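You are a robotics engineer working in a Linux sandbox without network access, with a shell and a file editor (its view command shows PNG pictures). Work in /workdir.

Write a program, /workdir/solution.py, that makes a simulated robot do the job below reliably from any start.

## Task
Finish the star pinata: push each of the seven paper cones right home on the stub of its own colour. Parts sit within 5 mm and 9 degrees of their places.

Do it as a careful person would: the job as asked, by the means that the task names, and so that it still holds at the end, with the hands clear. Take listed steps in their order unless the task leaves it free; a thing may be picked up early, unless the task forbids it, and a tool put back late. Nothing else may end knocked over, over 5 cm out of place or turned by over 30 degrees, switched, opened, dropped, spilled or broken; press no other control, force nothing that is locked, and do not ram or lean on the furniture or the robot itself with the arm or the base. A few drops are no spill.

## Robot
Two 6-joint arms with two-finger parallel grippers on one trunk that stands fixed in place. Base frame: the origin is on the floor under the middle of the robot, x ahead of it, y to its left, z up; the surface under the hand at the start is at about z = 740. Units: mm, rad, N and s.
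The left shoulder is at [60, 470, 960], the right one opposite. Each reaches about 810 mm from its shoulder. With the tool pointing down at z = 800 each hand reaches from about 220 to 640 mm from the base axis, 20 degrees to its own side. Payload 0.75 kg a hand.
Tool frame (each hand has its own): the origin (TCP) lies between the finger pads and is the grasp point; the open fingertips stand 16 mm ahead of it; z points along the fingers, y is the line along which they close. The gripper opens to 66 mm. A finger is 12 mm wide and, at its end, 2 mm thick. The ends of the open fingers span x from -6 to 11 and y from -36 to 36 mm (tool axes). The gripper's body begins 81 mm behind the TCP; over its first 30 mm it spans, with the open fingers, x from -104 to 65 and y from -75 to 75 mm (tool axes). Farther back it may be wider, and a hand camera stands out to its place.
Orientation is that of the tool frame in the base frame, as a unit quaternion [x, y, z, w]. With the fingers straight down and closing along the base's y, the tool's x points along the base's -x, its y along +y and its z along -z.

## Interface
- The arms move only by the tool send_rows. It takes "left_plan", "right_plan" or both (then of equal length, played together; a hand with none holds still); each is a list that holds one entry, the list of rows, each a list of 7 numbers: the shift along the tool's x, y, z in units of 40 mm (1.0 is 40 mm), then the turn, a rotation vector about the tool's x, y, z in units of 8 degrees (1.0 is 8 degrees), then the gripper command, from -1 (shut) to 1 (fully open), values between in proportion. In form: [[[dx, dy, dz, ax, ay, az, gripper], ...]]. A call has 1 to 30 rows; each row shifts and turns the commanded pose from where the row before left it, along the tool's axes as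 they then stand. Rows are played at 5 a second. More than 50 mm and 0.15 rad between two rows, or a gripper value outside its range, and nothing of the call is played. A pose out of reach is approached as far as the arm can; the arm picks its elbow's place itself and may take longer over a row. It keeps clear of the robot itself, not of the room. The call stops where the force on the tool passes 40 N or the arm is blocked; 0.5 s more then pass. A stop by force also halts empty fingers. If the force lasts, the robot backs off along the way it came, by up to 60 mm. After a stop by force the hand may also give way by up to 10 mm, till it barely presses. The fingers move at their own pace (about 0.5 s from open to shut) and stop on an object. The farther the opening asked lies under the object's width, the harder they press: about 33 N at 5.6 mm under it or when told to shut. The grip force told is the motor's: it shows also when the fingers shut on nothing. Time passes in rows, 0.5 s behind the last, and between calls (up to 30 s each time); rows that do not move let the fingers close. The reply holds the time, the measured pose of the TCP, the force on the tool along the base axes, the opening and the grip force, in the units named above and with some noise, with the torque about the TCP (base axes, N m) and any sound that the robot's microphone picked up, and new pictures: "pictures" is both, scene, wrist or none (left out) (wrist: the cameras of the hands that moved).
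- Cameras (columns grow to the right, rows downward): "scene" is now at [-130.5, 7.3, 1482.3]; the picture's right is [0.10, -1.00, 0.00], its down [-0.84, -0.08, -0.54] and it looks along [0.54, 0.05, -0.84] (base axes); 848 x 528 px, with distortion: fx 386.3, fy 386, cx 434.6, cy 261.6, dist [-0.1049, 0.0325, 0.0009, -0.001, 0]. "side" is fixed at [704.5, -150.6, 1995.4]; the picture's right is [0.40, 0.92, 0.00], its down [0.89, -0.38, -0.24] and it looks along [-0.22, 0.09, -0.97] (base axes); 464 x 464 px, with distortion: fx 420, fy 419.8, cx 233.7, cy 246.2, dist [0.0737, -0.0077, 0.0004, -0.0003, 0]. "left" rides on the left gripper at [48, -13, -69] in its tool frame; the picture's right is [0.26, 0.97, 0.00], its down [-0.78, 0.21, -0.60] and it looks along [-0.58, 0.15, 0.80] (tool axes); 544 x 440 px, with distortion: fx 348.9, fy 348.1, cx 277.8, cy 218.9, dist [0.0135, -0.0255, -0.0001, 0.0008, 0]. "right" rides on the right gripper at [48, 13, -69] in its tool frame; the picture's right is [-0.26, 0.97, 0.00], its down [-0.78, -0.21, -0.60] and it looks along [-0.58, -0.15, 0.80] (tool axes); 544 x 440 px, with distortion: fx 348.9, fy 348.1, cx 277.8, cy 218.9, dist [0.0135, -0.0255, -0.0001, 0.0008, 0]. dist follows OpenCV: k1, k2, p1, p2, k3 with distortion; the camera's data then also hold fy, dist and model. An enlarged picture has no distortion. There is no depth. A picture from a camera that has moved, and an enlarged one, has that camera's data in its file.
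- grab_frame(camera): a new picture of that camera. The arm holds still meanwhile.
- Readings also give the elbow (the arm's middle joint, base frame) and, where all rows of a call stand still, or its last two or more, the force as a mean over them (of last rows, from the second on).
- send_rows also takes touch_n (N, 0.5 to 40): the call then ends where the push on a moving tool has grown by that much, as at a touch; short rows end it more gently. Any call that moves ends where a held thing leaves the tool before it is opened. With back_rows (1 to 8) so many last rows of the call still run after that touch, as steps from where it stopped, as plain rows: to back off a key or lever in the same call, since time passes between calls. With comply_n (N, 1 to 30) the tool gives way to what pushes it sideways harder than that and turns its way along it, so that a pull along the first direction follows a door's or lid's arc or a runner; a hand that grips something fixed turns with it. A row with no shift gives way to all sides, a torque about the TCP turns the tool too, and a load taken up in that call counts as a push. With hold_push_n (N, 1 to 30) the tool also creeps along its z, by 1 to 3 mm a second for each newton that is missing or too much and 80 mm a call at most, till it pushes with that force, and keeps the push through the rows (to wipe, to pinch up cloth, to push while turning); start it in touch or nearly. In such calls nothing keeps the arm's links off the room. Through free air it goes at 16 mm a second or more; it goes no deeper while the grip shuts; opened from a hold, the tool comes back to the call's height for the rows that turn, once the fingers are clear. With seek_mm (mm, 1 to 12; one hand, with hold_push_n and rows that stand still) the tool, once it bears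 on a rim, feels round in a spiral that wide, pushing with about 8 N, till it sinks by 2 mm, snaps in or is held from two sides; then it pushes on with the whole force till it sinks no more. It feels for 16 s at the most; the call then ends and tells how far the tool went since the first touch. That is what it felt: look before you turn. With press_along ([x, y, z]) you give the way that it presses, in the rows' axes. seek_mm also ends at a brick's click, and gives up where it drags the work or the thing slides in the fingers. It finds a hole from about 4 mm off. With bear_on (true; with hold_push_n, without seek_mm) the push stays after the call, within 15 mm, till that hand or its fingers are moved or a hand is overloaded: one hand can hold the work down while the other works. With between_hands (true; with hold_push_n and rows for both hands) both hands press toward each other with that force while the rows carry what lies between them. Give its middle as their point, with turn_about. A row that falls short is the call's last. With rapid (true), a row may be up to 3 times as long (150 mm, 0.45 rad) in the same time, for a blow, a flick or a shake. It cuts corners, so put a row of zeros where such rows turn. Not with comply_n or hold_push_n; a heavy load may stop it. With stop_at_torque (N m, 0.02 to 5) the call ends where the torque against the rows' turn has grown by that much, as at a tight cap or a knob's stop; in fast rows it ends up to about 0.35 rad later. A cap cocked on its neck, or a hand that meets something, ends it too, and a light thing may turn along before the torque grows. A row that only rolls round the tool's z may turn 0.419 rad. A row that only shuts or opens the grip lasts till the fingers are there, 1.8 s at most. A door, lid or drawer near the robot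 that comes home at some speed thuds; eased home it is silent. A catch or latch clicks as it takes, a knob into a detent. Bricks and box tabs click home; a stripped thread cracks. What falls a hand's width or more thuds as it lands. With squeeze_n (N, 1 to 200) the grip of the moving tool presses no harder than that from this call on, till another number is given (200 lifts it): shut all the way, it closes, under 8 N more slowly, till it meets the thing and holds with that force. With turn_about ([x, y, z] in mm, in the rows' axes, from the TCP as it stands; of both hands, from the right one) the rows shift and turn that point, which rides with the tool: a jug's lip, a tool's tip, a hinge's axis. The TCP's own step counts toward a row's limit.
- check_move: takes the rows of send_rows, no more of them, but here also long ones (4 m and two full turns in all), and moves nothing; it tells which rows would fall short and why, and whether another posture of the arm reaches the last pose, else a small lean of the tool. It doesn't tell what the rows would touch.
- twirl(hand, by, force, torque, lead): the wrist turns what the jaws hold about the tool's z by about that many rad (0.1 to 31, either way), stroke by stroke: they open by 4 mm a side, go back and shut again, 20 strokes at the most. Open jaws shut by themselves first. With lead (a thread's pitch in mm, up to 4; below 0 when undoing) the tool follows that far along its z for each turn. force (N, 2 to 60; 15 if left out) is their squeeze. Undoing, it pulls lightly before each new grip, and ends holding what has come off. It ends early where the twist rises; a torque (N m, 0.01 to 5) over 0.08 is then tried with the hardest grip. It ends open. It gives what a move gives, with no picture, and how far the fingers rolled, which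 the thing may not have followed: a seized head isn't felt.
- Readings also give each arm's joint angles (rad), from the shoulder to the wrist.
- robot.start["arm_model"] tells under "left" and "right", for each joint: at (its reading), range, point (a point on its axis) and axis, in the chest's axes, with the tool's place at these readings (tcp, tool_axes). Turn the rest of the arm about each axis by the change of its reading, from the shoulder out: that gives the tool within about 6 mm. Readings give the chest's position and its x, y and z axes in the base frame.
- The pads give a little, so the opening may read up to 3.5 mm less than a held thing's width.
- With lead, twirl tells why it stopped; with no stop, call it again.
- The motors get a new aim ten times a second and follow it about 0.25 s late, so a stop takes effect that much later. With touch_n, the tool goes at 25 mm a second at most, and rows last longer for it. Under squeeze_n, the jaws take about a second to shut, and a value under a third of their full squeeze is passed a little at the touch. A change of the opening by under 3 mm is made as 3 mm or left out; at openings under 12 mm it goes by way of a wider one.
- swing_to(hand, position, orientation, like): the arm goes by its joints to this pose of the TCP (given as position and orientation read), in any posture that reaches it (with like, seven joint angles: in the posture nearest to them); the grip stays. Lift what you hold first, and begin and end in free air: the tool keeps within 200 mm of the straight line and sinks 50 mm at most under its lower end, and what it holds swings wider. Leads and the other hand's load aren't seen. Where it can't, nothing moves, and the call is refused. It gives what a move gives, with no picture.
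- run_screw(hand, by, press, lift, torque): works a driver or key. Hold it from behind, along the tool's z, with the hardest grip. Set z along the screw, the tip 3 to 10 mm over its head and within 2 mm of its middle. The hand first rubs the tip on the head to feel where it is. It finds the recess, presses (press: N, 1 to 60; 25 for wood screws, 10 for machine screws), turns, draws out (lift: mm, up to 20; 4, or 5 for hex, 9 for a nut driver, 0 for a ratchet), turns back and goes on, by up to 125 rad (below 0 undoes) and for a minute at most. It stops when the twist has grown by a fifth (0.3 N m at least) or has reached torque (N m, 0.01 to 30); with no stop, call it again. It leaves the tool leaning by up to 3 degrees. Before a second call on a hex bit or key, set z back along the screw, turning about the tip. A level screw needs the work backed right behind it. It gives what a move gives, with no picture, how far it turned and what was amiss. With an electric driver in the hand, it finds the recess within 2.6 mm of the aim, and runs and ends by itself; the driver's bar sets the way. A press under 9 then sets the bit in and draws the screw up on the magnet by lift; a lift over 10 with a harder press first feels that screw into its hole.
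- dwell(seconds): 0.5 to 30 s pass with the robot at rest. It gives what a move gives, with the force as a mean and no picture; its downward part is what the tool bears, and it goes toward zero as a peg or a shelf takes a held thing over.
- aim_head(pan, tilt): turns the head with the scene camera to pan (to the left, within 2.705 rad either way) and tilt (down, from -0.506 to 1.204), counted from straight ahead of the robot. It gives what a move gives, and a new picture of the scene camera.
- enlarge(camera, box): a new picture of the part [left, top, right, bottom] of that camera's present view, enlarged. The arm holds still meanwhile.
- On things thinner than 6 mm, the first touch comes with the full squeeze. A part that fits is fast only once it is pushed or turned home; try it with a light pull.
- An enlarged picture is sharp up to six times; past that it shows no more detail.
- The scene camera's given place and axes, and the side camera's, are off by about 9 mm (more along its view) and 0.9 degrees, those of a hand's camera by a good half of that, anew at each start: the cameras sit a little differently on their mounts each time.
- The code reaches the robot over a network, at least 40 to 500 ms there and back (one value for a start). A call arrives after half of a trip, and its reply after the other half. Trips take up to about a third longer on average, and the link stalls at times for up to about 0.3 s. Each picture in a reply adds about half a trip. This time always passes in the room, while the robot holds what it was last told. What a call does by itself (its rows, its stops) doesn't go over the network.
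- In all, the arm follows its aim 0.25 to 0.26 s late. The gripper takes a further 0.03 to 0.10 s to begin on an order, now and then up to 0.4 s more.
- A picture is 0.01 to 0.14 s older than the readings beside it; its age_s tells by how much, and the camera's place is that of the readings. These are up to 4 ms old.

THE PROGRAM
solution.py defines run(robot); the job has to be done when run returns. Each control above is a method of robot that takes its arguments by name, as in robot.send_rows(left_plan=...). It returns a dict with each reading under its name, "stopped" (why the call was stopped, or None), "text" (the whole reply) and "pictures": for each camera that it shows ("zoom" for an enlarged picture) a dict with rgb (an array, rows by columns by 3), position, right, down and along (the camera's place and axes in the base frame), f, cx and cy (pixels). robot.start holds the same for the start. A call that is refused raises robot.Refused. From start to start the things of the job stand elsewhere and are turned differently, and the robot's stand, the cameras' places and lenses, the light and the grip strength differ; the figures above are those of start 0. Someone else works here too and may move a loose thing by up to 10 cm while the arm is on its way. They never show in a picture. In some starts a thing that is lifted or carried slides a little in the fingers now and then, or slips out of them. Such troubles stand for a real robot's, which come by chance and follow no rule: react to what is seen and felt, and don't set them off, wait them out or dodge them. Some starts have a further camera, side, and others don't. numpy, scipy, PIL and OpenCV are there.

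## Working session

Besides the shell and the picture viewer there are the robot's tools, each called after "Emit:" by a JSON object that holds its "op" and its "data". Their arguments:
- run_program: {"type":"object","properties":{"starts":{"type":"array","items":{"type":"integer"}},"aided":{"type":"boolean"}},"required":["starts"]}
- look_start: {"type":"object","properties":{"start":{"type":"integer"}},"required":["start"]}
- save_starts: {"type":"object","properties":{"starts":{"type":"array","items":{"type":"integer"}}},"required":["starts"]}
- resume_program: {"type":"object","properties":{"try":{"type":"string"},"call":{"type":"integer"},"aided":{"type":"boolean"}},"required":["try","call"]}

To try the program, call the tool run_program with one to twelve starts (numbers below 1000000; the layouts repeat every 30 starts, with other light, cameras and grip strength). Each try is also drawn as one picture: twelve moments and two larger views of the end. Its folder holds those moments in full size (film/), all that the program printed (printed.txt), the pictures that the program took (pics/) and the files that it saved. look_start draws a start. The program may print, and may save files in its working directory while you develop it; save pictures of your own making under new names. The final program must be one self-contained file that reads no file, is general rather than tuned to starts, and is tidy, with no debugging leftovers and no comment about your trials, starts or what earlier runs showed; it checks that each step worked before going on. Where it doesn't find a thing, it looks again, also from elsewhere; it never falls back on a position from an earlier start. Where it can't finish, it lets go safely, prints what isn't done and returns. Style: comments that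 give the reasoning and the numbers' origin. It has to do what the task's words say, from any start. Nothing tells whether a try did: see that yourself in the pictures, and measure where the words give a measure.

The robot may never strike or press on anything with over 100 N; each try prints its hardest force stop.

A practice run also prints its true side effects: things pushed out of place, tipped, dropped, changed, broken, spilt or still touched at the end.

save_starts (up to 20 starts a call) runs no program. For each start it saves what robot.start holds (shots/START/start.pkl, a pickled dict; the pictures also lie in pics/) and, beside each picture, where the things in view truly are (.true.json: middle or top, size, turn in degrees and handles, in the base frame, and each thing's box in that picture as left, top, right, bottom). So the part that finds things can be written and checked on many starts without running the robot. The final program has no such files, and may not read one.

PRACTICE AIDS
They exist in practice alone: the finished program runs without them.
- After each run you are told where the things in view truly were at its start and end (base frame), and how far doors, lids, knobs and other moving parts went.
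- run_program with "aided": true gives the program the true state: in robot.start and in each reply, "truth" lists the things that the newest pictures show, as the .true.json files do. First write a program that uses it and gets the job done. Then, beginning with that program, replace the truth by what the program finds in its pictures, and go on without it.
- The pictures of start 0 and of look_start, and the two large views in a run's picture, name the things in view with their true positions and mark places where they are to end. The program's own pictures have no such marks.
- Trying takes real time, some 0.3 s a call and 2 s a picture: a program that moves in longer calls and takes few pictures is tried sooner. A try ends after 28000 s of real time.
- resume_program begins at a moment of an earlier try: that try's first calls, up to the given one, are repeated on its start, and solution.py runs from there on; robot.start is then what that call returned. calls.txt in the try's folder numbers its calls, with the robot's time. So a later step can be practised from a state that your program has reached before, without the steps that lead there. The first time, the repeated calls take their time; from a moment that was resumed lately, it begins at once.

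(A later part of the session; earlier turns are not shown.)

Emit:
{"op": "run_program", "data": {"starts": [60,61,62,63,64,65,66,67,68,69,70,71]}}

```text
start 60: the program ran to its end; ended at 1288 s after 618 calls; force stops 0; side effects: none; picture: runs/025_start60/film.png
truly, at the start (base frame, mm): pinata ball middle [594.0, 38.0, 849.0], turned -35.0 degrees; paper cone middle [387.0, -481.0, 801.0], turned 62.0 degrees; paper cone middle [355.0, 394.0, 801.0], turned 96.0 degrees; paper cone middle [383.0, -262.0, 801.0], turned -17.0 degrees; paper cone middle [495.0, -402.0, 801.0], turned -62.0 degrees; paper cone middle [355.0, 242.0, 801.0], turned -142.0 degrees; paper cone middle [419.0, 466.0, 801.0], turned 43.0 degrees; paper cone middle [365.0, 123.0, 801.0], turned 105.0 degrees
truly, at the end (base frame, mm): pinata ball middle [417.0, -50.0, 849.0], turned -168.0 degrees; paper cone middle [296.0, -76.0, 904.0], turned -86.0 degrees; paper cone middle [380.0, -167.0, 905.0], turned 132.0 degrees; paper cone middle [500.0, -141.0, 904.0], turned -73.0 degrees; paper cone middle [537.0, -23.0, 904.0], turned 34.0 degrees; paper cone middle [453.0, 67.0, 905.0], turned -26.0 degrees; paper cone middle [334.0, 42.0, 904.0], turned -151.0 degrees; paper cone middle [417.0, -50.0, 988.0], turned 141.0 degrees
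c431 Trouble: the yellow cone does not go on its stub.
c554 Trouble: the left arm fell short: out of reach.
c618 All cones are home.
c618 real 2161 calls 618

start 61: the program ran to its end; ended at 986 s after 494 calls; force stops 0; side effects: none; picture: runs/025_start61/film.png
truly, at the start (base frame, mm): pinata ball middle [519.0, -100.0, 849.0], turned -47.0 degrees; paper cone middle [387.0, -416.0, 801.0], turned -34.0 degrees; paper cone middle [292.0, 442.0, 801.0], turned -55.0 degrees; paper cone middle [325.0, -230.0, 801.0], turned 15.0 degrees; paper cone middle [524.0, -324.0, 801.0], turned -82.0 degrees; paper cone middle [363.0, 244.0, 801.0], turned 112.0 degrees; paper cone middle [609.0, 397.0, 801.0], turned 49.0 degrees; paper cone middle [450.0, 310.0, 801.0], turned -113.0 degrees
truly, at the end (base frame, mm): pinata ball middle [359.0, 1.0, 849.0], turned 158.0 degrees; paper cone middle [245.0, 48.0, 904.0], turned 58.0 degrees; paper cone middle [262.0, -74.0, 904.0], turned -50.0 degrees; paper cone middle [375.0, -121.0, 904.0], turned 174.0 degrees; paper cone middle [474.0, -46.0, 904.0], turned -140.0 degrees; paper cone middle [456.0, 75.0, 906.0], turned 148.0 degrees; paper cone middle [343.0, 123.0, 904.0], turned 167.0 degrees; paper cone middle [360.0, 2.0, 988.0], turned -146.0 degrees
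c494 All cones are home.
c494 real 1645 calls 494

start 62: the program ran to its end; ended at 939 s after 500 calls; force stops 0; side effects: none; picture: runs/025_start62/film.png
truly, at the start (base frame, mm): pinata ball middle [504.0, 33.0, 849.0], turned 59.0 degrees; paper cone middle [476.0, -410.0, 801.0], turned 1.0 degrees; paper cone middle [572.0, 308.0, 801.0], turned 96.0 degrees; paper cone middle [322.0, -171.0, 801.0], turned 39.0 degrees; paper cone middle [575.0, -222.0, 801.0], turned 160.0 degrees; paper cone middle [389.0, 272.0, 801.0], turned -122.0 degrees; paper cone middle [703.0, 344.0, 801.0], turned -133.0 degrees; paper cone middle [460.0, 282.0, 801.0], turned -93.0 degrees
truly, at the end (base frame, mm): pinata ball middle [379.0, 15.0, 849.0], turned 150.0 degrees; paper cone middle [272.0, 78.0, 904.0], turned 89.0 degrees; paper cone middle [272.0, -47.0, 904.0], turned 98.0 degrees; paper cone middle [378.0, -108.0, 904.0], turned -130.0 degrees; paper cone middle [485.0, -47.0, 904.0], turned 87.0 degrees; paper cone middle [484.0, 75.0, 905.0], turned -103.0 degrees; paper cone middle [380.0, 138.0, 904.0], turned -30.0 degrees; paper cone middle [379.0, 15.0, 988.0], turned -85.0 degrees
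c500 All cones are home.
c500 real 1703 calls 500

start 63: the program ran to its end; ended at 972 s after 494 calls; force stops 0; side effects: none; picture: runs/025_start63/film.png
truly, at the start (base frame, mm): pinata ball middle [407.0, 12.0, 849.0], turned 63.0 degrees; paper cone middle [376.0, -346.0, 801.0], turned -88.0 degrees; paper cone middle [330.0, 452.0, 801.0], turned 9.0 degrees; paper cone middle [371.0, -235.0, 801.0], turned 174.0 degrees; paper cone middle [540.0, -192.0, 801.0], turned -136.0 degrees; paper cone middle [267.0, 273.0, 801.0], turned -39.0 degrees; paper cone middle [366.0, 301.0, 801.0], turned -163.0 degrees; paper cone middle [269.0, 190.0, 801.0], turned -144.0 degrees
truly, at the end (base frame, mm): pinata ball middle [360.0, -15.0, 849.0], turned 146.0 degrees; paper cone middle [258.0, 54.0, 904.0], turned -81.0 degrees; paper cone middle [250.0, -69.0, 904.0], turned -39.0 degrees; paper cone middle [352.0, -138.0, 904.0], turned -159.0 degrees; paper cone middle [462.0, -83.0, 904.0], turned -146.0 degrees; paper cone middle [470.0, 40.0, 905.0], turned 87.0 degrees; paper cone middle [369.0, 108.0, 904.0], turned -15.0 degrees; paper cone middle [361.0, -15.0, 988.0], turned -64.0 degrees; steamer lid middle [395.0, 825.0, 766.0], turned -90.0 degrees
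c494 All cones are home.
c494 real 1706 calls 494

start 64: the program ran to its end; ended at 986 s after 534 calls; force stops 0; side effects: none; picture: runs/025_start64/film.png
truly, at the start (base frame, mm): pinata ball middle [448.0, -98.0, 849.0], turned -22.0 degrees; paper cone middle [548.0, -393.0, 801.0], turned -7.0 degrees; paper cone middle [483.0, 254.0, 801.0], turned 180.0 degrees; paper cone middle [358.0, -358.0, 801.0], turned -172.0 degrees; paper cone middle [664.0, -351.0, 801.0], turned -115.0 degrees; paper cone middle [463.0, 127.0, 801.0], turned -8.0 degrees; paper cone middle [594.0, 193.0, 801.0], turned -49.0 degrees; paper cone middle [599.0, 104.0, 801.0], turned 40.0 degrees; steamer lid middle [545.0, 725.0, 766.0], turned -90.0 degrees; steamer rack middle [435.0, 920.0, 814.0], turned -90.0 degrees
truly, at the end (base frame, mm): pinata ball middle [451.0, -117.0, 849.0], turned -167.0 degrees; paper cone middle [331.0, -144.0, 904.0], turned 103.0 degrees; paper cone middle [414.0, -235.0, 904.0], turned 145.0 degrees; paper cone middle [535.0, -207.0, 904.0], turned 81.0 degrees; paper cone middle [572.0, -91.0, 904.0], turned -87.0 degrees; paper cone middle [488.0, -1.0, 906.0], turned 102.0 degrees; paper cone middle [368.0, -26.0, 904.0], turned 64.0 degrees; paper cone middle [452.0, -118.0, 988.0], turned 43.0 degrees; steamer lid middle [545.0, 725.0, 766.0], turned -90.0 degrees
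c534 All cones are home.
c534 real 1798 calls 534

start 65: the program ran to its end; ended at 1101 s after 514 calls; force stops 0; side effects: none; picture: runs/025_start65/film.png
truly, at the start (base frame, mm): pinata ball middle [522.0, -178.0, 849.0], turned 140.0 degrees; paper cone middle [392.0, -587.0, 801.0], turned -144.0 degrees; paper cone middle [436.0, 200.0, 801.0], turned -90.0 degrees; paper cone middle [446.0, -489.0, 801.0], turned 35.0 degrees; paper cone middle [446.0, -375.0, 801.0], turned -7.0 degrees; paper cone middle [338.0, 6.0, 801.0], turned 76.0 degrees; paper cone middle [606.0, 118.0, 801.0], turned 65.0 degrees; paper cone middle [499.0, 55.0, 801.0], turned -113.0 degrees
truly, at the end (base frame, mm): pinata ball middle [410.0, -120.0, 849.0], turned -154.0 degrees; paper cone middle [299.0, -176.0, 904.0], turned 104.0 degrees; paper cone middle [403.0, -243.0, 904.0], turned -31.0 degrees; paper cone middle [512.0, -189.0, 904.0], turned -30.0 degrees; paper cone middle [520.0, -64.0, 904.0], turned 5.0 degrees; paper cone middle [417.0, 2.0, 905.0], turned -173.0 degrees; paper cone middle [307.0, -51.0, 904.0], turned -125.0 degrees; paper cone middle [409.0, -120.0, 988.0], turned -78.0 degrees; steamer lid middle [495.0, 725.0, 766.0], turned -90.0 degrees
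c514 All cones are home.
c514 real 1908 calls 514

start 66: the program ran to its end; ended at 1012 s after 474 calls; force stops 0; side effects: none; picture: runs/025_start66/film.png
truly, at the start (base frame, mm): pinata ball middle [497.0, -11.0, 849.0], turned -139.0 degrees; paper cone middle [551.0, -307.0, 801.0], turned 142.0 degrees; paper cone middle [505.0, 424.0, 801.0], turned -74.0 degrees; paper cone middle [508.0, -220.0, 801.0], turned 159.0 degrees; paper cone middle [596.0, -193.0, 801.0], turned 56.0 degrees; paper cone middle [356.0, 209.0, 801.0], turned -28.0 degrees; paper cone middle [449.0, 255.0, 801.0], turned 153.0 degrees; paper cone middle [566.0, 246.0, 801.0], turned -6.0 degrees
truly, at the end (base frame, mm): pinata ball middle [404.0, -14.0, 849.0], turned 152.0 degrees; paper cone middle [296.0, 45.0, 904.0], turned -117.0 degrees; paper cone middle [300.0, -79.0, 904.0], turned 148.0 degrees; paper cone middle [408.0, -137.0, 904.0], turned 66.0 degrees; paper cone middle [513.0, -71.0, 904.0], turned 49.0 degrees; paper cone middle [508.0, 51.0, 905.0], turned -8.0 degrees; paper cone middle [400.0, 109.0, 904.0], turned -55.0 degrees; paper cone middle [404.0, -14.0, 988.0], turned -69.0 degrees
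c474 All cones are home.
c474 real 1721 calls 474

start 67: the program ran to its end; ended at 990 s after 489 calls; force stops 0; side effects: none; picture: runs/025_start67/film.png
truly, at the start (base frame, mm): pinata ball middle [389.0, -3.0, 849.0], turned -115.0 degrees; paper cone middle [506.0, -531.0, 801.0], turned 158.0 degrees; paper cone middle [390.0, 305.0, 801.0], turned 46.0 degrees; paper cone middle [365.0, -212.0, 801.0], turned 123.0 degrees; paper cone middle [530.0, -394.0, 801.0], turned -121.0 degrees; paper cone middle [311.0, 207.0, 801.0], turned -106.0 degrees; paper cone middle [517.0, 338.0, 801.0], turned -8.0 degrees; paper cone middle [471.0, 234.0, 801.0], turned 81.0 degrees
truly, at the end (base frame, mm): pinata ball middle [397.0, 5.0, 849.0], turned 150.0 degrees; paper cone middle [290.0, 65.0, 904.0], turned -112.0 degrees; paper cone middle [291.0, -59.0, 904.0], turned -30.0 degrees; paper cone middle [397.0, -119.0, 904.0], turned -1.0 degrees; paper cone middle [504.0, -56.0, 904.0], turned -113.0 degrees; paper cone middle [502.0, 66.0, 905.0], turned -51.0 degrees; paper cone middle [397.0, 128.0, 904.0], turned 102.0 degrees; paper cone middle [398.0, 4.0, 988.0], turned 92.0 degrees; steamer lid middle [495.0, 725.0, 766.0], turned -90.0 degrees
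c489 All cones are home.
c489 real 1657 calls 489

start 68: the program ran to its end; ended at 1062 s after 534 calls; force stops 0; side effects: none; picture: runs/025_start68/film.png
truly, at the start (base frame, mm): pinata ball middle [490.0, 16.0, 849.0], turned 88.0 degrees; paper cone middle [544.0, -475.0, 801.0], turned 41.0 degrees; paper cone middle [365.0, 382.0, 801.0], turned 151.0 degrees; paper cone middle [333.0, -281.0, 801.0], turned -64.0 degrees; paper cone middle [552.0, -323.0, 801.0], turned 143.0 degrees; paper cone middle [332.0, 119.0, 801.0], turned -79.0 degrees; paper cone middle [648.0, 273.0, 801.0], turned 68.0 degrees; paper cone middle [424.0, 259.0, 801.0], turned -71.0 degrees
truly, at the end (base frame, mm): pinata ball middle [389.0, -42.0, 849.0], turned 148.0 degrees; paper cone middle [286.0, 23.0, 905.0], turned 107.0 degrees; paper cone middle [280.0, -100.0, 904.0], turned 119.0 degrees; paper cone middle [383.0, -165.0, 904.0], turned 167.0 degrees; paper cone middle [493.0, -107.0, 905.0], turned -169.0 degrees; paper cone middle [497.0, 16.0, 905.0], turned -50.0 degrees; paper cone middle [394.0, 81.0, 904.0], turned 166.0 degrees; paper cone middle [388.0, -42.0, 988.0], turned -69.0 degrees; steamer lid middle [445.0, 825.0, 766.0], turned -90.0 degrees
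c276 Trouble: the right arm fell short: stopped in row 6 (right hand): the held thing left the 
c277 The pink cone has slipped out.
c534 All cones are home.
c534 real 1733 calls 534

start 69: the program ran to its end; ended at 1191 s after 560 calls; force stops 0; side effects: none; picture: runs/025_start69/film.png
truly, at the start (base frame, mm): pinata ball middle [419.0, -162.0, 849.0], turned -98.0 degrees; paper cone middle [478.0, -503.0, 801.0], turned -156.0 degrees; paper cone middle [350.0, 239.0, 801.0], turned 110.0 degrees; paper cone middle [378.0, -458.0, 801.0], turned 76.0 degrees; paper cone middle [525.0, -420.0, 801.0], turned -115.0 degrees; paper cone middle [440.0, 134.0, 801.0], turned 114.0 degrees; paper cone middle [612.0, 184.0, 801.0], turned -36.0 degrees; paper cone middle [464.0, 58.0, 801.0], turned 15.0 degrees
truly, at the end (base frame, mm): pinata ball middle [403.0, -103.0, 849.0], turned 160.0 degrees; paper cone middle [287.0, -61.0, 904.0], turned -87.0 degrees; paper cone middle [309.0, -182.0, 904.0], turned 112.0 degrees; paper cone middle [425.0, -225.0, 904.0], turned -3.0 degrees; paper cone middle [519.0, -146.0, 904.0], turned -82.0 degrees; paper cone middle [498.0, -24.0, 904.0], turned 147.0 degrees; paper cone middle [382.0, 18.0, 904.0], turned 45.0 degrees; paper cone middle [403.0, -103.0, 988.0], turned 45.0 degrees; steamer lid middle [495.0, 725.0, 766.0], turned -90.0 degrees
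c560 All cones are home.
c560 real 2038 calls 560

start 70: the program ran to its end; ended at 1021 s after 533 calls; force stops 0; side effects: none; picture: runs/025_start70/film.png
truly, at the start (base frame, mm): pinata ball middle [542.0, -119.0, 849.0], turned -25.0 degrees; paper cone middle [418.0, -489.0, 801.0], turned 16.0 degrees; paper cone middle [383.0, 297.0, 801.0], turned 9.0 degrees; paper cone middle [355.0, -217.0, 801.0], turned -86.0 degrees; paper cone middle [417.0, -346.0, 801.0], turned 170.0 degrees; paper cone middle [430.0, 179.0, 801.0], turned 78.0 degrees; paper cone middle [560.0, 306.0, 801.0], turned -74.0 degrees; paper cone middle [498.0, 68.0, 801.0], turned -101.0 degrees
truly, at the end (base frame, mm): pinata ball middle [403.0, -89.0, 849.0], turned -153.0 degrees; paper cone middle [294.0, -146.0, 905.0], turned -113.0 degrees; paper cone middle [397.0, -213.0, 904.0], turned 11.0 degrees; paper cone middle [506.0, -156.0, 904.0], turned -132.0 degrees; paper cone middle [512.0, -32.0, 904.0], turned -90.0 degrees; paper cone middle [408.0, 32.0, 906.0], turned 166.0 degrees; paper cone middle [299.0, -23.0, 905.0], turned 62.0 degrees; paper cone middle [403.0, -90.0, 988.0], turned -65.0 degrees; steamer lid middle [495.0, 775.0, 766.0], turned -90.0 degrees
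c172 Trouble: the right arm fell short: out of reach.
c533 All cones are home.
c533 real 1762 calls 533

start 71: the program ran to its end; ended at 1384 s after 637 calls; force stops 0; side effects: none; picture: runs/025_start71/film.png
truly, at the start (base frame, mm): pinata ball middle [532.0, -91.0, 849.0], turned -3.0 degrees; paper cone middle [599.0, -501.0, 801.0], turned 51.0 degrees; paper cone middle [384.0, 296.0, 801.0], turned 21.0 degrees; paper cone middle [471.0, -372.0, 801.0], turned 165.0 degrees; paper cone middle [494.0, -297.0, 801.0], turned -118.0 degrees; paper cone middle [516.0, 61.0, 801.0], turned -12.0 degrees; paper cone middle [582.0, 379.0, 801.0], turned 82.0 degrees; paper cone middle [432.0, 177.0, 801.0], turned -33.0 degrees
truly, at the end (base frame, mm): pinata ball middle [460.0, -78.0, 849.0], turned -82.0 degrees; paper cone middle [478.0, -200.0, 904.0], turned -104.0 degrees; paper cone middle [574.0, -122.0, 904.0], turned 80.0 degrees; paper cone middle [557.0, -1.0, 904.0], turned -165.0 degrees; paper cone middle [441.0, 45.0, 904.0], turned -1.0 degrees; paper cone middle [346.0, -32.0, 905.0], turned -93.0 degrees; paper cone middle [362.0, -153.0, 904.0], turned -81.0 degrees; paper cone middle [460.0, -78.0, 988.0], turned -66.0 degrees
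c637 All cones are home.
c637 real 2305 calls 637
```

```bash
cd /workdir && ls runs/025_start68 && cat runs/025_start68/printed.txt | head -20 && grep -n -B12 -A14 "Trouble" runs/025_start68/log.txt | cut -c1-220
```

```text
calls.txt
film
film.png
fits.pkl
log.txt
paths.pkl
pics
printed.txt
solution.py
texts.txt
v018_ball.jpg
v020_ball.jpg
v022_ball.jpg
v034_ball.jpg
v036_ball.jpg
v038_ball.jpg
v050_ball.jpg
v057_ball.jpg
v061_ball.jpg
v087_yellow.jpg
v091_yellow.jpg
v093_yellow.jpg
v097_held.jpg
v100_ball.jpg
v100_held.jpg
v105_ball.jpg
v105_held.jpg
v107_ball.jpg
v107_held.jpg
v109_ball.jpg
v109_held.jpg
v113_ball.jpg
v113_held.jpg
v115_ball.jpg
v115_held.jpg
v117_ball.jpg
v117_held.jpg
v119_ball.jpg
v119_held.jpg
v121_ball.jpg
v121_held.jpg
v123_ball.jpg
v123_held.jpg
v125_ball.jpg
v125_held.jpg
v127_ball.jpg
v127_held.jpg
v129_ball.jpg
v129_held.jpg
v131_ball.jpg
v131_held.jpg
v133_ball.jpg
v133_held.jpg
v148_green.jpg
v152_green.jpg
v154_green.jpg
v160_held.jpg
v163_ball.jpg
v163_held.jpg
v166_ball.jpg
v166_held.jpg
v169_ball.jpg
v169_held.jpg
v171_ball.jpg
v171_held.jpg
v174_ball.jpg
v174_held.jpg
v176_ball.jpg
v176_held.jpg
v178_ball.jpg
v178_held.jpg
v180_ball.jpg
v180_held.jpg
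v182_ball.jpg
v182_held.jpg
v184_ball.jpg
v184_held.jpg
v186_ball.jpg
v186_held.jpg
v188_ball.jpg
v188_held.jpg
v190_ball.jpg
v190_held.jpg
v192_ball.jpg
v192_held.jpg
v206_orange.jpg
v209_orange.jpg
v212_orange.jpg
v218_held.jpg
v221_ball.jpg
v221_held.jpg
v225_ball.jpg
v225_held.jpg
v227_ball.jpg
v227_held.jpg
v230_ball.jpg
v230_held.jpg
v236_ball.jpg
v236_held.jpg
v238_ball.jpg
v238_held.jpg
v240_ball.jpg
v240_held.jpg
v242_ball.jpg
v242_held.jpg
v244_ball.jpg
v244_held.jpg
v246_ball.jpg
v246_held.jpg
v248_ball.jpg
v248_held.jpg
v250_ball.jpg
v250_held.jpg
v252_ball.jpg
v252_held.jpg
v264_pink.jpg
v267_pink.jpg
v270_pink.jpg
v274_held.jpg
v288_purple.jpg
v292_purple.jpg
v294_purple.jpg
v300_held.jpg
v303_ball.jpg
v303_held.jpg
v307_ball.jpg
v307_held.jpg
v309_ball.jpg
v309_held.jpg
v311_ball.jpg
v311_held.jpg
v314_ball.jpg
v314_held.jpg
v316_ball.jpg
v316_held.jpg
v318_ball.jpg
v318_held.jpg
v320_ball.jpg
v320_held.jpg
v322_ball.jpg
v322_held.jpg
v324_ball.jpg
v324_held.jpg
v326_ball.jpg
v326_held.jpg
v328_ball.jpg
v328_held.jpg
v330_ball.jpg
v330_held.jpg
v332_ball.jpg
v332_held.jpg
v343_blue.jpg
v347_blue.jpg
v349_blue.jpg
v354_held.jpg
v357_ball.jpg
v357_held.jpg
v362_ball.jpg
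v362_held.jpg
v364_ball.jpg
v364_held.jpg
v367_ball.jpg
v367_held.jpg
v369_ball.jpg
v369_held.jpg
v371_ball.jpg
v371_held.jpg
v373_ball.jpg
v373_held.jpg
v375_ball.jpg
v375_held.jpg
v377_ball.jpg
v377_held.jpg
v379_ball.jpg
v379_held.jpg
v381_ball.jpg
v381_held.jpg
v383_ball.jpg
v383_held.jpg
v385_ball.jpg
v385_held.jpg
v387_ball.jpg
v387_held.jpg
v389_ball.jpg
v389_held.jpg
v391_ball.jpg
v391_held.jpg
v400_pink.jpg
v406_pink.jpg
v408_pink.jpg
v412_held.jpg
v414_held.jpg
v426_pink.jpg
v430_pink.jpg
v432_pink.jpg
v437_held.jpg
v439_ball.jpg
v439_held.jpg
v444_ball.jpg
v444_held.jpg
v446_ball.jpg
v446_held.jpg
v448_ball.jpg
v448_held.jpg
v452_ball.jpg
v452_held.jpg
v454_ball.jpg
v454_held.jpg
v456_ball.jpg
v456_held.jpg
v458_ball.jpg
v458_held.jpg
v460_ball.jpg
v460_held.jpg
v462_ball.jpg
v462_held.jpg
v464_ball.jpg
v464_held.jpg
v466_ball.jpg
v466_held.jpg
v476_red.jpg
v481_red.jpg
v483_red.jpg
v488_held.jpg
v491_ball.jpg
v491_held.jpg
v496_ball.jpg
v496_held.jpg
v499_ball.jpg
v499_held.jpg
v502_ball.jpg
v502_held.jpg
v506_ball.jpg
v506_held.jpg
v508_ball.jpg
v508_held.jpg
v510_ball.jpg
v510_held.jpg
v512_ball.jpg
v512_held.jpg
v514_ball.jpg
v514_held.jpg
v516_ball.jpg
v516_held.jpg
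v518_ball.jpg
v518_held.jpg
v520_ball.jpg
v520_held.jpg
v522_ball.jpg
v522_held.jpg
v524_ball.jpg
v524_held.jpg
v526_ball.jpg
v526_held.jpg
v528_ball.jpg
v528_held.jpg
c276 Trouble: the right arm fell short: stopped in row 6 (right hand): the held thing left the 
c277 The pink cone has slipped out.
c534 All cones are home.
c534 real 1733 calls 534
158-c252 t485 see_held orange 0.96 [-12.7  -0.9   1. ] [-1.1  8.7  0.1] gap 40.1
159-c252 t485 see_ball 0.85 [-0.1 -0.   0.1] [ 0. -0. -0.]
160-c252 t485 push orange [-0.6  0.8  0.5] [ 0.3 -0.3] lag [-0.3  2.2 -5.1] trim [-1.6  1.7] 
161-c257 t494 ball 0.9032967032967033
162-c261 t494 SURVEY ball [384.6 -60.6] -32.2 loose pi(533,-495) pu(653,249) bl(334,102) re(430,241) seated ye[0.2 0.6 2. ][3.  0.7] gr[0.2 0.4 1.3][2.9 0.4] or[0.1 0.  0.6][0.5 0.3] missing [] leaf [ 830. -301.]
163-c261 t494 plan pink right 25 [-15.6  27.2 129.2 -55.9 -29.3  27.3]
164-c264 t507 see_cone pink 0.98 [4.5 2.9 0.6] [ 0.5 -1.6  0. ]
165-c267 t511 see_cone pink 0.98 [-0.6 -0.   0.9] [0.  0.5 0. ]
166-c270 t514 see_cone pink 0.98 [-0.1 -0.3  0.1] [-0.1  0.3  0. ]
167-c274 t524 see_held pink 0.91 [-1.1 -0.8 -0.8] [ 0.4 -0.1  0. ] gap 42.1
168-c276 heard: thud
169-FOLLOW right c 274 276 aligned True from [ -10.2   13.4  116.5 -102.5  -21.8   84.1] via [  7.1  13.4 108.    0.  -17.2  -4.8] [  7.1  13.4 108.    0.   17.2  -4.8] [ 73.2  13.4  75.4 -26.9  83.4  74.6] now [ 37.   1
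170:Trouble: the right arm fell short: stopped in row 6 (right hand): the held thing left the tool; the commanded pose is now the measured one.
171-The pink cone has slipped out.
172-c281 t539 ball 0.8967032967032967
173-c285 t539 SURVEY ball [384.6 -60.6] -32.2 loose piL11(549,-260) pu(654,249) bl(334,102) re(430,241) seated ye[0.2 0.7 1.9][3.1 0.8] gr[0.2 0.4 1.4][2.8 0.3] or[0.1 0.  0.6][0.4 0.2] missing [] leaf [ 830. -301.]
174-c285 t539 plan purple left 25 [ -29.2   42.6   92.  -106.5  -28.9   76.1]
175-c288 t554 see_cone purple 0.98 [ 1.9 -0.3 -2.2] [-0.2 -0.7  0. ]
176-c292 t562 see_cone purple 0.99 [-2.2  3.1 -0.7] [ 0.3 -0.1  0. ]
177-c294 t564 see_cone purple 1.00 [-0.4  0.4  0. ] [-0.1  0.  -0. ]
178-c300 t575 see_held purple 0.97 [0.3 0.6 2.1] [-0.4  0.   0. ] gap 42.8
179-c303 t586 see_held purple 0.81 [0.1 0.6 2.4] [-0.3 -0.5 -0. ] gap 42.8
180-c303 t586 see_ball 0.99 [-0.1 -1.1  1.4] [-0.3 -0.1 -0.2]
181-vantage [-45.  60.  50.]
182-c307 t595 see_held purple 0.98 [0.2 0.6 2.2] [-0.3  0.   0. ] gap 42.8
183-c307 t595 see_ball 0.94 [-0.9 -0.1 -0.2] [-0.4  0.3 -0. ]
184-c309 t599 see_held purple 1.00 [0.3 0.6 2.1] [-0.3  0.2  0. ] gap 42.8
```

View /workdir/runs/025_start68/film.png

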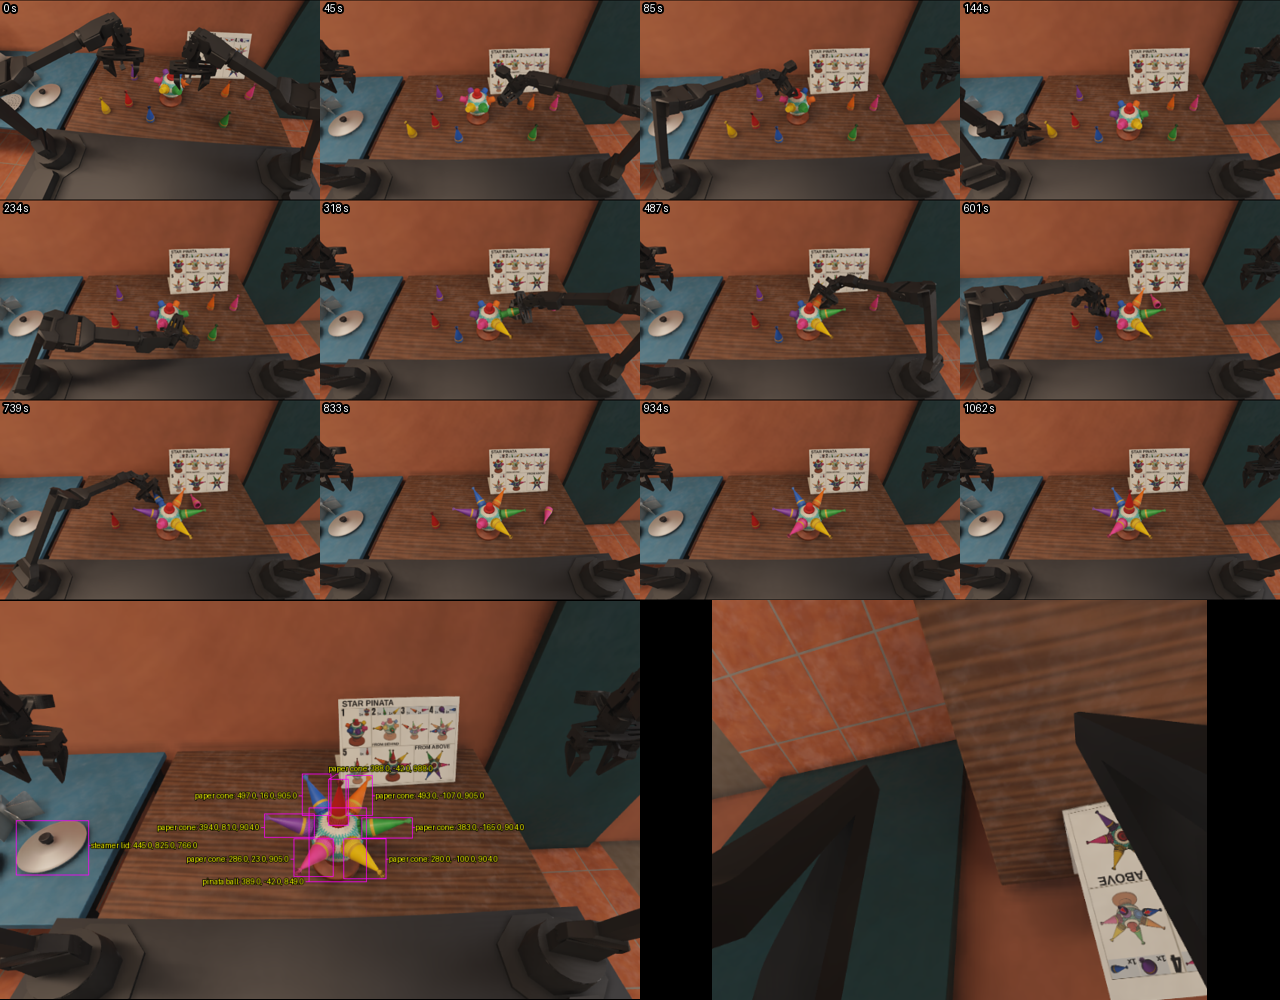

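```bash
cd /workdir && grep -E "SURVEY|plan|stroke|Trouble|FOLLOW|slipped" runs/025_start60/log.txt | cut -c1-260; echo; grep -n -B26 -A3 "Trouble: the yellow" runs/025_start60/log.txt | cut -c1-200
```

```text
c16 t12 SURVEY ball [585.3  55.7] 145.6 loose ye(344,408) gr(380,-246) or(494,-385) pi(386,-465) pu(407,481) bl(346,256) re(357,137) seated  missing [] leaf [ 887. -315.]
c32 t33 SURVEY ball [585.2  55.6] 145.6 loose ye(344,408) gr(380,-246) or(494,-385) pi(386,-465) pu(407,481) bl(346,256) re(357,137) seated  missing [] leaf [ 887. -315.]
c48 t59 SURVEY ball [585.2  55.7] 145.6 loose ye(344,408) gr(380,-246) or(494,-385) pi(386,-465) pu(407,481) bl(346,257) re(357,137) seated  missing [] leaf [ 887. -315.]
c48 t59 stroke left to [410. -40.] -30 17 [-26.3  31.9  84.9 -92.3  35.2 109.1]
c79 t123 SURVEY ball [413.9 -34.1] 86.9 loose ye(344,408) gr(380,-246) or(494,-385) pi(386,-465) pu(407,481) bl(346,256) re(357,137) seated  missing [] leaf [ 887. -315.]
c79 t123 stroke right to [410. -40.] -30 25 [ 36.7  29.3  66.7  21.9  76.9 -73.2]
c109 t176 SURVEY ball [410.9 -31.9] -23.7 loose ye(344,408) gr(380,-246) or(494,-385) pi(386,-466) pu(407,481) bl(346,257) re(357,137) seated  missing [] leaf [ 887. -315.]
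c109 t176 stroke left to [410. -40.] -30 25 [-67.2  26.8  76.6  34.9  49.2 -58.8]
c133 t216 SURVEY ball [409.3 -31.1] -27.3 loose ye(344,408) gr(380,-246) or(494,-385) pi(386,-465) pu(407,481) bl(346,256) re(357,137) seated  missing [] leaf [ 887. -315.]
c133 t216 plan green right 25 [ 11.2  21.  147.  -60.9 -38.9  14.8]
c197 t356 SURVEY ball [409.8 -30.5] -26.8 loose ye(344,408) or(494,-385) pi(386,-466) pu(407,481) bl(346,256) re(357,137) seated gr[ 0.4 -0.   0.5][1.7 1. ] missing [] leaf [ 887. -315.]
c197 t356 plan orange right 22 [ 34.2  27.7 127.4  87.8 -40.  -34.1]
c262 t491 SURVEY ball [409.4 -31.5] -27.7 loose ye(344,408) pi(386,-465) pu(407,481) bl(346,256) re(357,137) seated gr[0.3 0.1 0.9][2.2 1. ] or[ 0.1 -0.   1.2][ 1.1 -0.3] missing [] leaf [ 887. -315.]
c262 t491 plan pink right 25 [ 37.5  22.7 141.5 100.  -47.1 -20.3]
c321 t614 SURVEY ball [409.4 -31.2] -27.9 loose ye(344,408) pu(407,481) bl(346,257) re(357,137) seated gr[-0.   0.4  1.9][4.6 1. ] or[0.1 0.1 2.2][ 3.  -0.6] pi[ 0.5 -0.7  2.9][-0.8  0.9] missing [] leaf [ 887. -315.]
c321 t614 plan purple left 23 [ 32.9  22.3 143.3  87.9 -45.5 -19.2]
c379 t740 SURVEY ball [411.  -32.3] -29.3 loose ye(344,408) bl(346,257) re(357,137) seated gr[-0.1  0.5  2. ][5.  0.7] or[-0.   0.4  2.7][ 4.2 -0.8] pi[ 0.4 -0.6  2.9][1.9 0.4] pu[ 0.2 -0.3  1.3][ 1.8 -0.4] missing [] leaf [ 887. -315.]
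c379 t740 plan yellow left 20 [ 27.3  22.9 140.8 112.2 -52.1 -20.3]
Trouble: the yellow cone does not go on its stub.
c438 t876 SURVEY ball [410.9 -32.3] -29.3 loose bl(346,257) re(357,137) seated gr[-0.1  0.5  2. ][5.  0.7] or[-0.   0.5  2.8][ 4.2 -1. ] pi[ 0.4 -0.5  2.9][2.1 0.1] pu[-0.1 -0.6  1.9][ 3.1 -0.4] missing ['yellow'] leaf [ 887. -315.]
c481 t969 SURVEY ball [410.7 -32.5] -29.3 loose bl(346,256) re(357,137) seated ye[0.7 0.4 2.4][-1.  -0.9] gr[-0.1  0.6  2. ][5.  0.7] or[0.  0.3 2.7][ 3.9 -0.6] pi[ 0.4 -0.6  2.9][2.  0.3] pu[-0.2 -0.8  2.1][ 4.  -0.2] missing [] leaf [ 887. -315.]
c481 t969 stroke left to [410.7 -32.5] 15 25 [-41.5  33.7  64.6 -37.3  62.6  70.7]
c499 t1010 SURVEY ball [408.8 -34.2] 14.0 loose bl(346,256) re(357,137) seated ye[0.2 0.2 0.6][2.2 0.8] gr[-0.   0.4  2.4][4.7 0.2] or[ 0.1 -0.2  2.7][ 4.  -0.6] pi[0.5 0.3 2.3][ 1.9 -0.7] pu[ 0.2 -0.6  2.6][2.4 0.4] missing [] leaf [ 887. -315.]
c499 t1010 plan blue left 20 [ -9.2  21.2 146.1  73.9 -43.2 -16.3]
c553 t1138 SURVEY ball [409.8 -34.2] 13.3 loose re(357,137) seated ye[0.2 0.2 0.7][3.5 1.6] gr[-0.1  0.4  2.6][ 4.9 -0.2] or[ 0.  -0.4  2.8][ 4.2 -0.8] pi[0.4 0.3 2.2][ 2.6 -0.9] pu[ 0.2 -0.6  2.7][ 2.6 -0.2] bl[ 0.1 -0.2  0.8][ 2.  -0.6] missing [] leaf [ 887
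c553 t1138 plan red left 24 [-33.7  24.9 135.1  54.7 -34.  -21.8]
FOLLOW left c 553 554 aligned True from [16.7 -8.4 91.8 -0.  96.5 16.7] via [ -6.7   2.2 126.9   0.   17.2  39.9] [ -6.7   2.2 126.9   0.  -17.2  39.9] [-16.1   6.5 141.   97.5 -39.  -48.2] now [ -6.6   1.4 127.    3.4   0.9  37.2]
Trouble: the left arm fell short: out of reach.
c559 t1150 SURVEY ball [409.8 -34.2] 13.3 loose re(357,137) seated ye[0.2 0.2 0.7][3.5 1.6] gr[-0.1  0.4  2.5][ 5.  -0.1] or[ 0.  -0.4  2.8][ 4.2 -0.8] pi[0.4 0.3 2.2][ 2.6 -0.9] pu[ 0.2 -0.7  2.7][ 2.6 -0.2] bl[ 0.1 -0.2  0.9][ 2.  -0.6] missing [] leaf [ 887
c559 t1150 plan red left 32 [-28.8  26.9 129.7  76.2 -37.6 -31. ]
c618 t1287 SURVEY ball [409.7 -34.2] 13.3 loose  seated ye[0.1 0.4 0.9][4.3 1.9] gr[-0.   0.4  2.6][4.7 0.2] or[ 0.  -0.3  2.8][ 3.9 -0.6] pi[0.5 0.2 2.4][ 2.1 -0.9] pu[ 0.1 -0.7  2.7][ 2.8 -0.3] bl[ 0.1 -0.2  1.2][ 2.7 -1. ] re[ 0.3 -0.7  2.2][-1.2  0.4] miss

253-c416 t831 see_ball 0.96 [-0.1  0.   0.3] [-0.  -0.  -0.1]
254-c416 t831 push yellow [-1.1  1.3 27. ] [0.3 0.1] lag [ 0.5 -1.1 -3.5] trim [-0.6  0.1] 
255-c418 t836 see_held yellow 0.87 [-1.6  0.2  1.7] [-0.4  0.2  0. ] gap 42.1
256-c418 t836 see_ball 0.90 [-0.   0.1 -0.1] [ 0.1 -0.  -0.1]
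257-c418 t836 push yellow [ 0.3  0.8 26.1] [-0.6 -0.1] lag [-0.1 -0.3 -2.9] trim [-0.6  0.1] 
258-c420 t840 see_held yellow 0.86 [-1.8  0.2  1.6] [-0.4  0.3  0. ] gap 42.1
259-c420 t840 see_ball 0.94 [-0.   0.1 -0. ] [-0.  0. -0.]
260-c420 t840 push yellow [-1.   1.3 27.2] [-0.3  0.1] lag [ 0.8 -0.7 -5.1] trim [-0.6  0.1] 
261-c422 t844 see_held yellow 0.80 [-1.6  0.2  1.7] [-0.4  0.1  0. ] gap 42.1
262-c422 t844 see_ball 0.93 [-0.1  0.   0.3] [-0.  0. -0.]
263-c422 t844 push yellow [-0.1  2.3 28.7] [-0.4  0. ] lag [ 0.4 -1.9 -5.7] trim [-0.6  0.1] 
264-c424 t849 see_held yellow 0.77 [-1.2  0.2  1.8] [-0.4 -0.1 -0. ] gap 42.1
265-c424 t849 see_ball 0.96 [ 0.  -0.2 -0.2] [ 0.1 -0.   0. ]
266-c424 t849 push yellow [ 1.3  1.  27.2] [-0.4 -0.1] lag [-1.2 -0.3 -2.5] trim [-0.6  0.1] 
267-c426 t853 see_held yellow 0.82 [-1.8  0.2  1.6] [-0.4  0.3  0. ] gap 42.1
268-c426 t853 see_ball 0.93 [ 0.1 -0.  -0. ] [-0.1  0.   0. ]
269-c426 t853 push yellow [ 1.4  1.8 28.1] [ 0.  -0.3] lag [-2.1 -1.3 -4.9] trim [-0.6  0.1] 
270-c427 t854 see_held yellow 0.87 [-1.4  0.2  1.7] [-0.4 -0.1 -0. ] gap 42.1
271-c427 t854 see_ball 0.94 [-0.   0.1 -0.1] [-0.  0. -0.]
272-c427 t854 push yellow [ 1.7  1.7 28.1] [-0.3 -0.2] lag [-2.1 -1.1 -4.8] trim [0. 0.] 
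273-c429 t859 see_held yellow 0.83 [-1.6  0.2  1.7] [-0.4  0.2  0. ] gap 42.1
274-c429 t859 see_ball 0.96 [0.1 0.2 0. ] [-0. -0. -0.]
275-c429 t859 push yellow [-0.   0.2 32.1] [ 0.3 -0.2] lag [-0.1 -0.1  0.1] trim [0. 0.] 
276-c431 t863 see_held yellow 0.83 [-2.   0.2  1.5] [-0.4  0.6  0. ] gap 42.1
277-c431 t863 see_ball 1.00 [-0.2 -0.2  0.1] [ 0.  0. -0.]
278-c431 t863 push yellow [-0.6  1.  38. ] [ 0.3 -0.1] lag [ 0.1 -1.  -2.4] trim [-0. -0.] 
279:Trouble: the yellow cone does not go on its stub.
280-c436 t876 ball 0.8746803069053708
281-c438 t876 SURVEY ball [410.9 -32.3] -29.3 loose bl(346,257) re(357,137) seated gr[-0.1  0.5  2. ][5.  0.7] or[-0.   0.5  2.8][ 4.2 -1. ] pi[ 0.4 -0.5  2.9][2.1 0.1] pu[-0.1 -0.6  1.9][ 3.1 -0.4] m
282-c440 t886 see_held yellow 0.94 [-0.5  0.2 -0.4] [-0.4 -0.8 -0. ] gap 42.1
```

```bash
cd /workdir && grep -E "SURVEY|plan|stroke|Trouble|FOLLOW|slipped" runs/025_start71/log.txt | cut -c1-260; echo; grep -B4 -A3 "Trouble" runs/025_start70/log.txt | cut -c1-400; grep -h "out of reach" runs/025_start70/texts.txt runs/025_start60/texts.txt | cut -c1-700
```

```text
c16 t14 SURVEY ball [ 530.5 -100.5] 176.6 loose ye(386,286) gr(469,-381) or(493,-307) pi(597,-511) pu(584,368) bl(516,51) re(433,168) seated  missing [] leaf None
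c32 t41 SURVEY ball [ 530.4 -100.4] 176.6 loose ye(386,286) gr(469,-381) or(493,-307) pi(597,-511) pu(584,368) bl(516,51) re(434,168) seated  missing [] leaf None
c48 t67 SURVEY ball [ 530.4 -100.4] 176.6 loose ye(386,286) gr(469,-381) or(493,-307) pi(597,-511) pu(584,368) bl(516,51) re(434,168) seated  missing [] leaf [ 902. -327.]
c48 t67 stroke right to [450. -80.] -45 18 [ 23.8  18.6  96.8  67.1  36.7 -85.9]
c77 t126 SURVEY ball [490.2 -32.3] -119.6 loose ye(386,286) gr(469,-381) or(493,-307) pi(597,-511) pu(584,368) bl(517,56) re(434,168) seated  missing [] leaf [ 902. -327.]
c77 t126 stroke right to [450. -80.] -45 25 [ 68.2  49.4  52.3 111.7 -85.4 -78.7]
c110 t192 SURVEY ball [451.9 -95.6] -63.8 loose ye(386,286) gr(469,-381) or(493,-307) pi(597,-511) pu(584,368) bl(517,56) re(434,168) seated  missing [] leaf [ 902. -327.]
c110 t192 stroke right to [450. -80.] -45 25 [49.7 25.2 70.6 -4.8 76.4 46.1]
c137 t239 SURVEY ball [450.9 -82. ] -55.9 loose ye(386,286) gr(469,-381) or(493,-307) pi(597,-511) pu(584,368) bl(517,56) re(433,168) seated  missing [] leaf [ 902. -327.]
c137 t239 plan yellow left 25 [ -2.5  20.1 148.1  73.  -42.7 -13.2]
c196 t365 SURVEY ball [450.9 -82. ] -55.9 loose gr(469,-381) or(493,-307) pi(597,-511) pu(584,368) bl(517,56) re(434,168) seated ye[0.2 0.3 3. ][-0.8 -0.1] missing [] leaf [ 902. -327.]
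c196 t365 plan green right 24 [ -2.9  21.  144.9 -39.7 -36.5  13.8]
c251 t495 SURVEY ball [452.9 -80. ] -54.9 loose or(493,-307) pi(597,-511) pu(584,368) bl(517,56) re(433,168) seated ye[-0.1  0.3  2.4][2.7 0.6] gr[0.4 0.2 0.9][1.2 0.4] missing [] leaf [ 902. -327.]
c251 t495 plan orange right 24 [  7.   23.9 135.8 -47.2 -32.3  22.6]
c313 t637 SURVEY ball [453.3 -80. ] -54.7 loose pi(597,-511) pu(584,368) bl(517,56) re(433,168) seated ye[-0.1  0.2  2.2][3.  0.9] gr[0.1 0.4 1.7][3.5 0.4] or[0.1 0.  1.2][ 1.8 -0.1] missing [] leaf [ 902. -327.]
c313 t637 plan pink right 25 [-17.7  31.3 117.6 -69.6 -28.9  43.6]
c370 t765 SURVEY ball [452.4 -80. ] -54.2 loose pu(584,368) bl(518,56) re(433,168) seated ye[0.  0.2 2.1][2.9 0.9] gr[-0.   0.6  1.9][4.3 0.3] or[-0.   0.4  2.3][ 3.7 -0.3] pi[ 0.2 -0.5  2.6][1.7 1.5] missing [] leaf [ 902. -327.]
c370 t765 plan purple left 25 [-23.4  30.1 120.8 -58.8 -27.4  38.6]
c426 t900 SURVEY ball [452.7 -79.6] -54.7 loose bl(518,56) re(434,168) seated ye[0.  0.1 2.2][2.9 1.1] gr[-0.2  0.8  2.1][ 4.4 -0.5] or[-0.1  0.5  2.6][ 4.6 -0.4] pi[-0.  -0.7  2.8][2.7 1.6] pu[0.3 0.1 0.5][ 1.3 -0.9] missing [] leaf [ 902. -327.]
c426 t900 stroke right to [452.7 -79.6] 90 25 [ 63.5  36.2  60.3 -37.9  83.5  93.8]
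c447 t954 SURVEY ball [454.8 -86.1] 81.2 loose bl(517,56) re(433,168) seated ye[-0.   0.2  2.5][3.8 1.3] gr[ 0.1 -0.   2.8][ 4.3 -0.8] or[-0.1 -0.5  2.1][ 5.3 -1.3] pi[-0.2  0.7  2. ][4.5 1.2] pu[0.2 0.3 2.5][ 0.9 -0.9] missing [] leaf [ 902. -327.]
c447 t954 stroke left to [452.7 -79.6] 90 25 [-45.1  30.1  78.  -50.4  34.   72.3]
c467 t993 SURVEY ball [456.2 -83.6] 83.8 loose bl(517,56) re(433,168) seated ye[-0.   0.3  2.5][4.1 1.2] gr[ 0.1 -0.1  2.8][ 4.2 -0.6] or[-0.  -0.5  2. ][ 5.4 -1.5] pi[-0.2  0.7  2. ][4.3 1. ] pu[0.3 0.  3. ][-0.3 -1. ] missing [] leaf [ 902. -327.]
c467 t993 stroke left to [452.7 -79.6] 90 25 [-45.8  29.   80.  -49.7  31.1  70.3]
c488 t1034 SURVEY ball [457.3 -82.7] 85.0 loose bl(517,56) re(433,168) seated ye[0.  0.1 2.4][4.1 1.3] gr[ 0.1 -0.2  2.8][ 4.2 -0.6] or[-0.1 -0.6  1.8][ 5.6 -1.5] pi[-0.2  0.6  2. ][4.4 1.1] pu[ 0.4 -0.   2.9][-0.3 -1. ] missing [] leaf [ 902. -327.]
c488 t1034 stroke left to [452.7 -79.6] 90 25 [-46.1  28.5  80.8 -49.2  29.7  69.1]
c506 t1071 SURVEY ball [457.6 -82. ] 85.4 loose bl(517,56) re(434,168) seated ye[-0.   0.2  2.4][4.1 1.1] gr[ 0.  -0.2  2.8][ 4.3 -0.6] or[-0.  -0.5  1.9][ 5.3 -1.4] pi[-0.2  0.6  2. ][4.5 1.1] pu[ 0.4 -0.1  2.6][-0.3 -0.7] missing [] leaf [ 902. -327.]
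c506 t1071 stroke right to [457.6 -82. ] 105 25 [49.  26.5 68.6 -3.5 76.  36. ]
c523 t1108 SURVEY ball [457.7 -84.9] 96.6 loose bl(517,56) re(433,168) seated ye[-0.1  0.4  2.5][4.5 1.2] gr[-0.  -0.3  2.8][ 4.4 -0.7] or[-0.  -0.5  1.9][ 4.1 -1.1] pi[-0.2  0.6  2.1][4.6 1.4] pu[0.3 0.2 2.8][-0.3 -1.4] missing [] leaf [ 902. -327.]
c523 t1108 plan blue left 6 [-24.4  54.4  67.5 -51.8  58.7 109.1]
c572 t1230 SURVEY ball [458.5 -86.7] 98.0 loose re(433,168) seated ye[ 0.  -0.   2.7][4.7 1.7] gr[-0.2 -0.5  2.7][ 4.4 -0.4] or[-0.3 -1.   1.8][ 5.  -0.3] pi[-0.1  0.4  2.2][4.8 1.6] pu[-0.1  0.5  3.5][ 1.7 -2.4] bl[ 0.4 -0.3  2.8][-0.5  0.3] missing [] leaf [
c572 t1230 plan red left 26 [-52.6  25.2 133.4 -45.9 -31.4  24.9]
c637 t1383 SURVEY ball [458.4 -86.7] 98.0 loose  seated ye[0.  0.2 2.5][4.6 1.2] gr[-0.2 -0.5  2.7][ 4.4 -0.1] or[-0.3 -0.9  1.9][ 5.2 -0.5] pi[-0.2  0.6  2. ][4.7 1.2] pu[-0.2  0.6  3.4][ 1.7 -2.4] bl[ 0.2 -0.6  2.5][1.2 0.5] re[-0.2 -0.6  1.6][0.1 0.9] missi

c165 t273 ball 0.9118165784832452
c171 t273 SURVEY ball [403.6 -85. ] -31.9 loose gr(357,-217) or(418,-346) pi(417,-490) pu(568,303) bl(436,178) re(503,66) seated ye[0.4 0.2 1.8][ 0.2 -0.4] missing [] leaf [ 891. -363.]
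c171 t273 plan green right 23 [ 22.3  19.8 149.  -47.8 -36.7  11.6]
FOLLOW right c 171 172 aligned True from [-16.7  -8.4  91.9   0.   96.5 -16.7] via [-16.6  -3.4 125.1   0.   17.2 -55.3] [-16.6  -3.4 125.1   0.  -17.2 -55.3] [ -16.6   -0.6  144.  -123.6  -54.8   46.3] now [-16.7  -4.5 125.2  -6.5   0.7 -49.3]
Trouble: the right arm fell short: out of reach.
c176 t286 ball 0.9118165784832452
c182 t286 SURVEY ball [403.6 -85. ] -31.8 loose gr(357,-217) or(418,-346) pi(417,-490) pu(568,303) bl(436,178) re(503,66) seated ye[0.4 0.2 1.9][-0.  -0.6] missing [] leaf [ 891. -363.]
c182 t286 plan green right 23 [ 22.4  19.8 149.  -47.8 -36.7  11.6]
c172 ('send_rows',) time: 280.7 | left_position: [356.8, 560.9, 1103.3] | left_orientation: [-0.003, 1.0, 0.004, 0.005] | left_wrist_force: [2.2, 0.5, -0.2] | left_ft_torque: [0.05, -0.11, 0.04] | left_finger_gap: 65.7 | left_grasp_force: 0.1 | left_joint angles: [-0.293, -0.161, 0.0, 1.607, -0.007, 1.684, -0.29] | left_elbow: [70.3, 473.1, 1266.0] | right_position: [504.5, -603.4, 1006.3] | right_orientation: [-0.292, 0.822, -0.289, 0.395] | right_wrist_force: [-1.3, 1.5, 1.2] | right_ft_torque: [0.03, 0.16, 0.03] | right_finger_gap: 65.7 | right_grasp_force: 0.0 | right_joint angles: [-0.291, -0.079, 0.0, 2.185, -0.113, 0.012, -0.86] | right_elbow: [94.0, -480.0, 1263.9] | right hand out o
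c554 ('send_rows',) time: 1145.5 | left_position: [513.7, 417.7, 945.5] | left_orientation: [0.361, 0.828, 0.125, 0.41] | left_wrist_force: [1.7, 0.9, 1.0] | left_ft_torque: [0.0, 0.11, 0.06] | left_finger_gap: 65.8 | left_grasp_force: 0.1 | left_joint angles: [0.115, 0.024, 0.0, 2.217, -0.059, 0.016, -0.649] | left_elbow: [127.0, 461.9, 1257.7] | left hand out of reach, approached as far as the arm can: row 20 (row 20: the arm can't take that pose from this posture; short by 22.0 mm and 0.122 rad) | right_position: [355.8, -564.3, 1098.9] | right_orientation: [0.004, 1.0, -0.003, -0.008] | right_wrist_force: [0.6, -0.4, -0.7] | right_ft_torque: [0.05, 0.0, -0.01] | right_finger_gap: 65.8 | 
```

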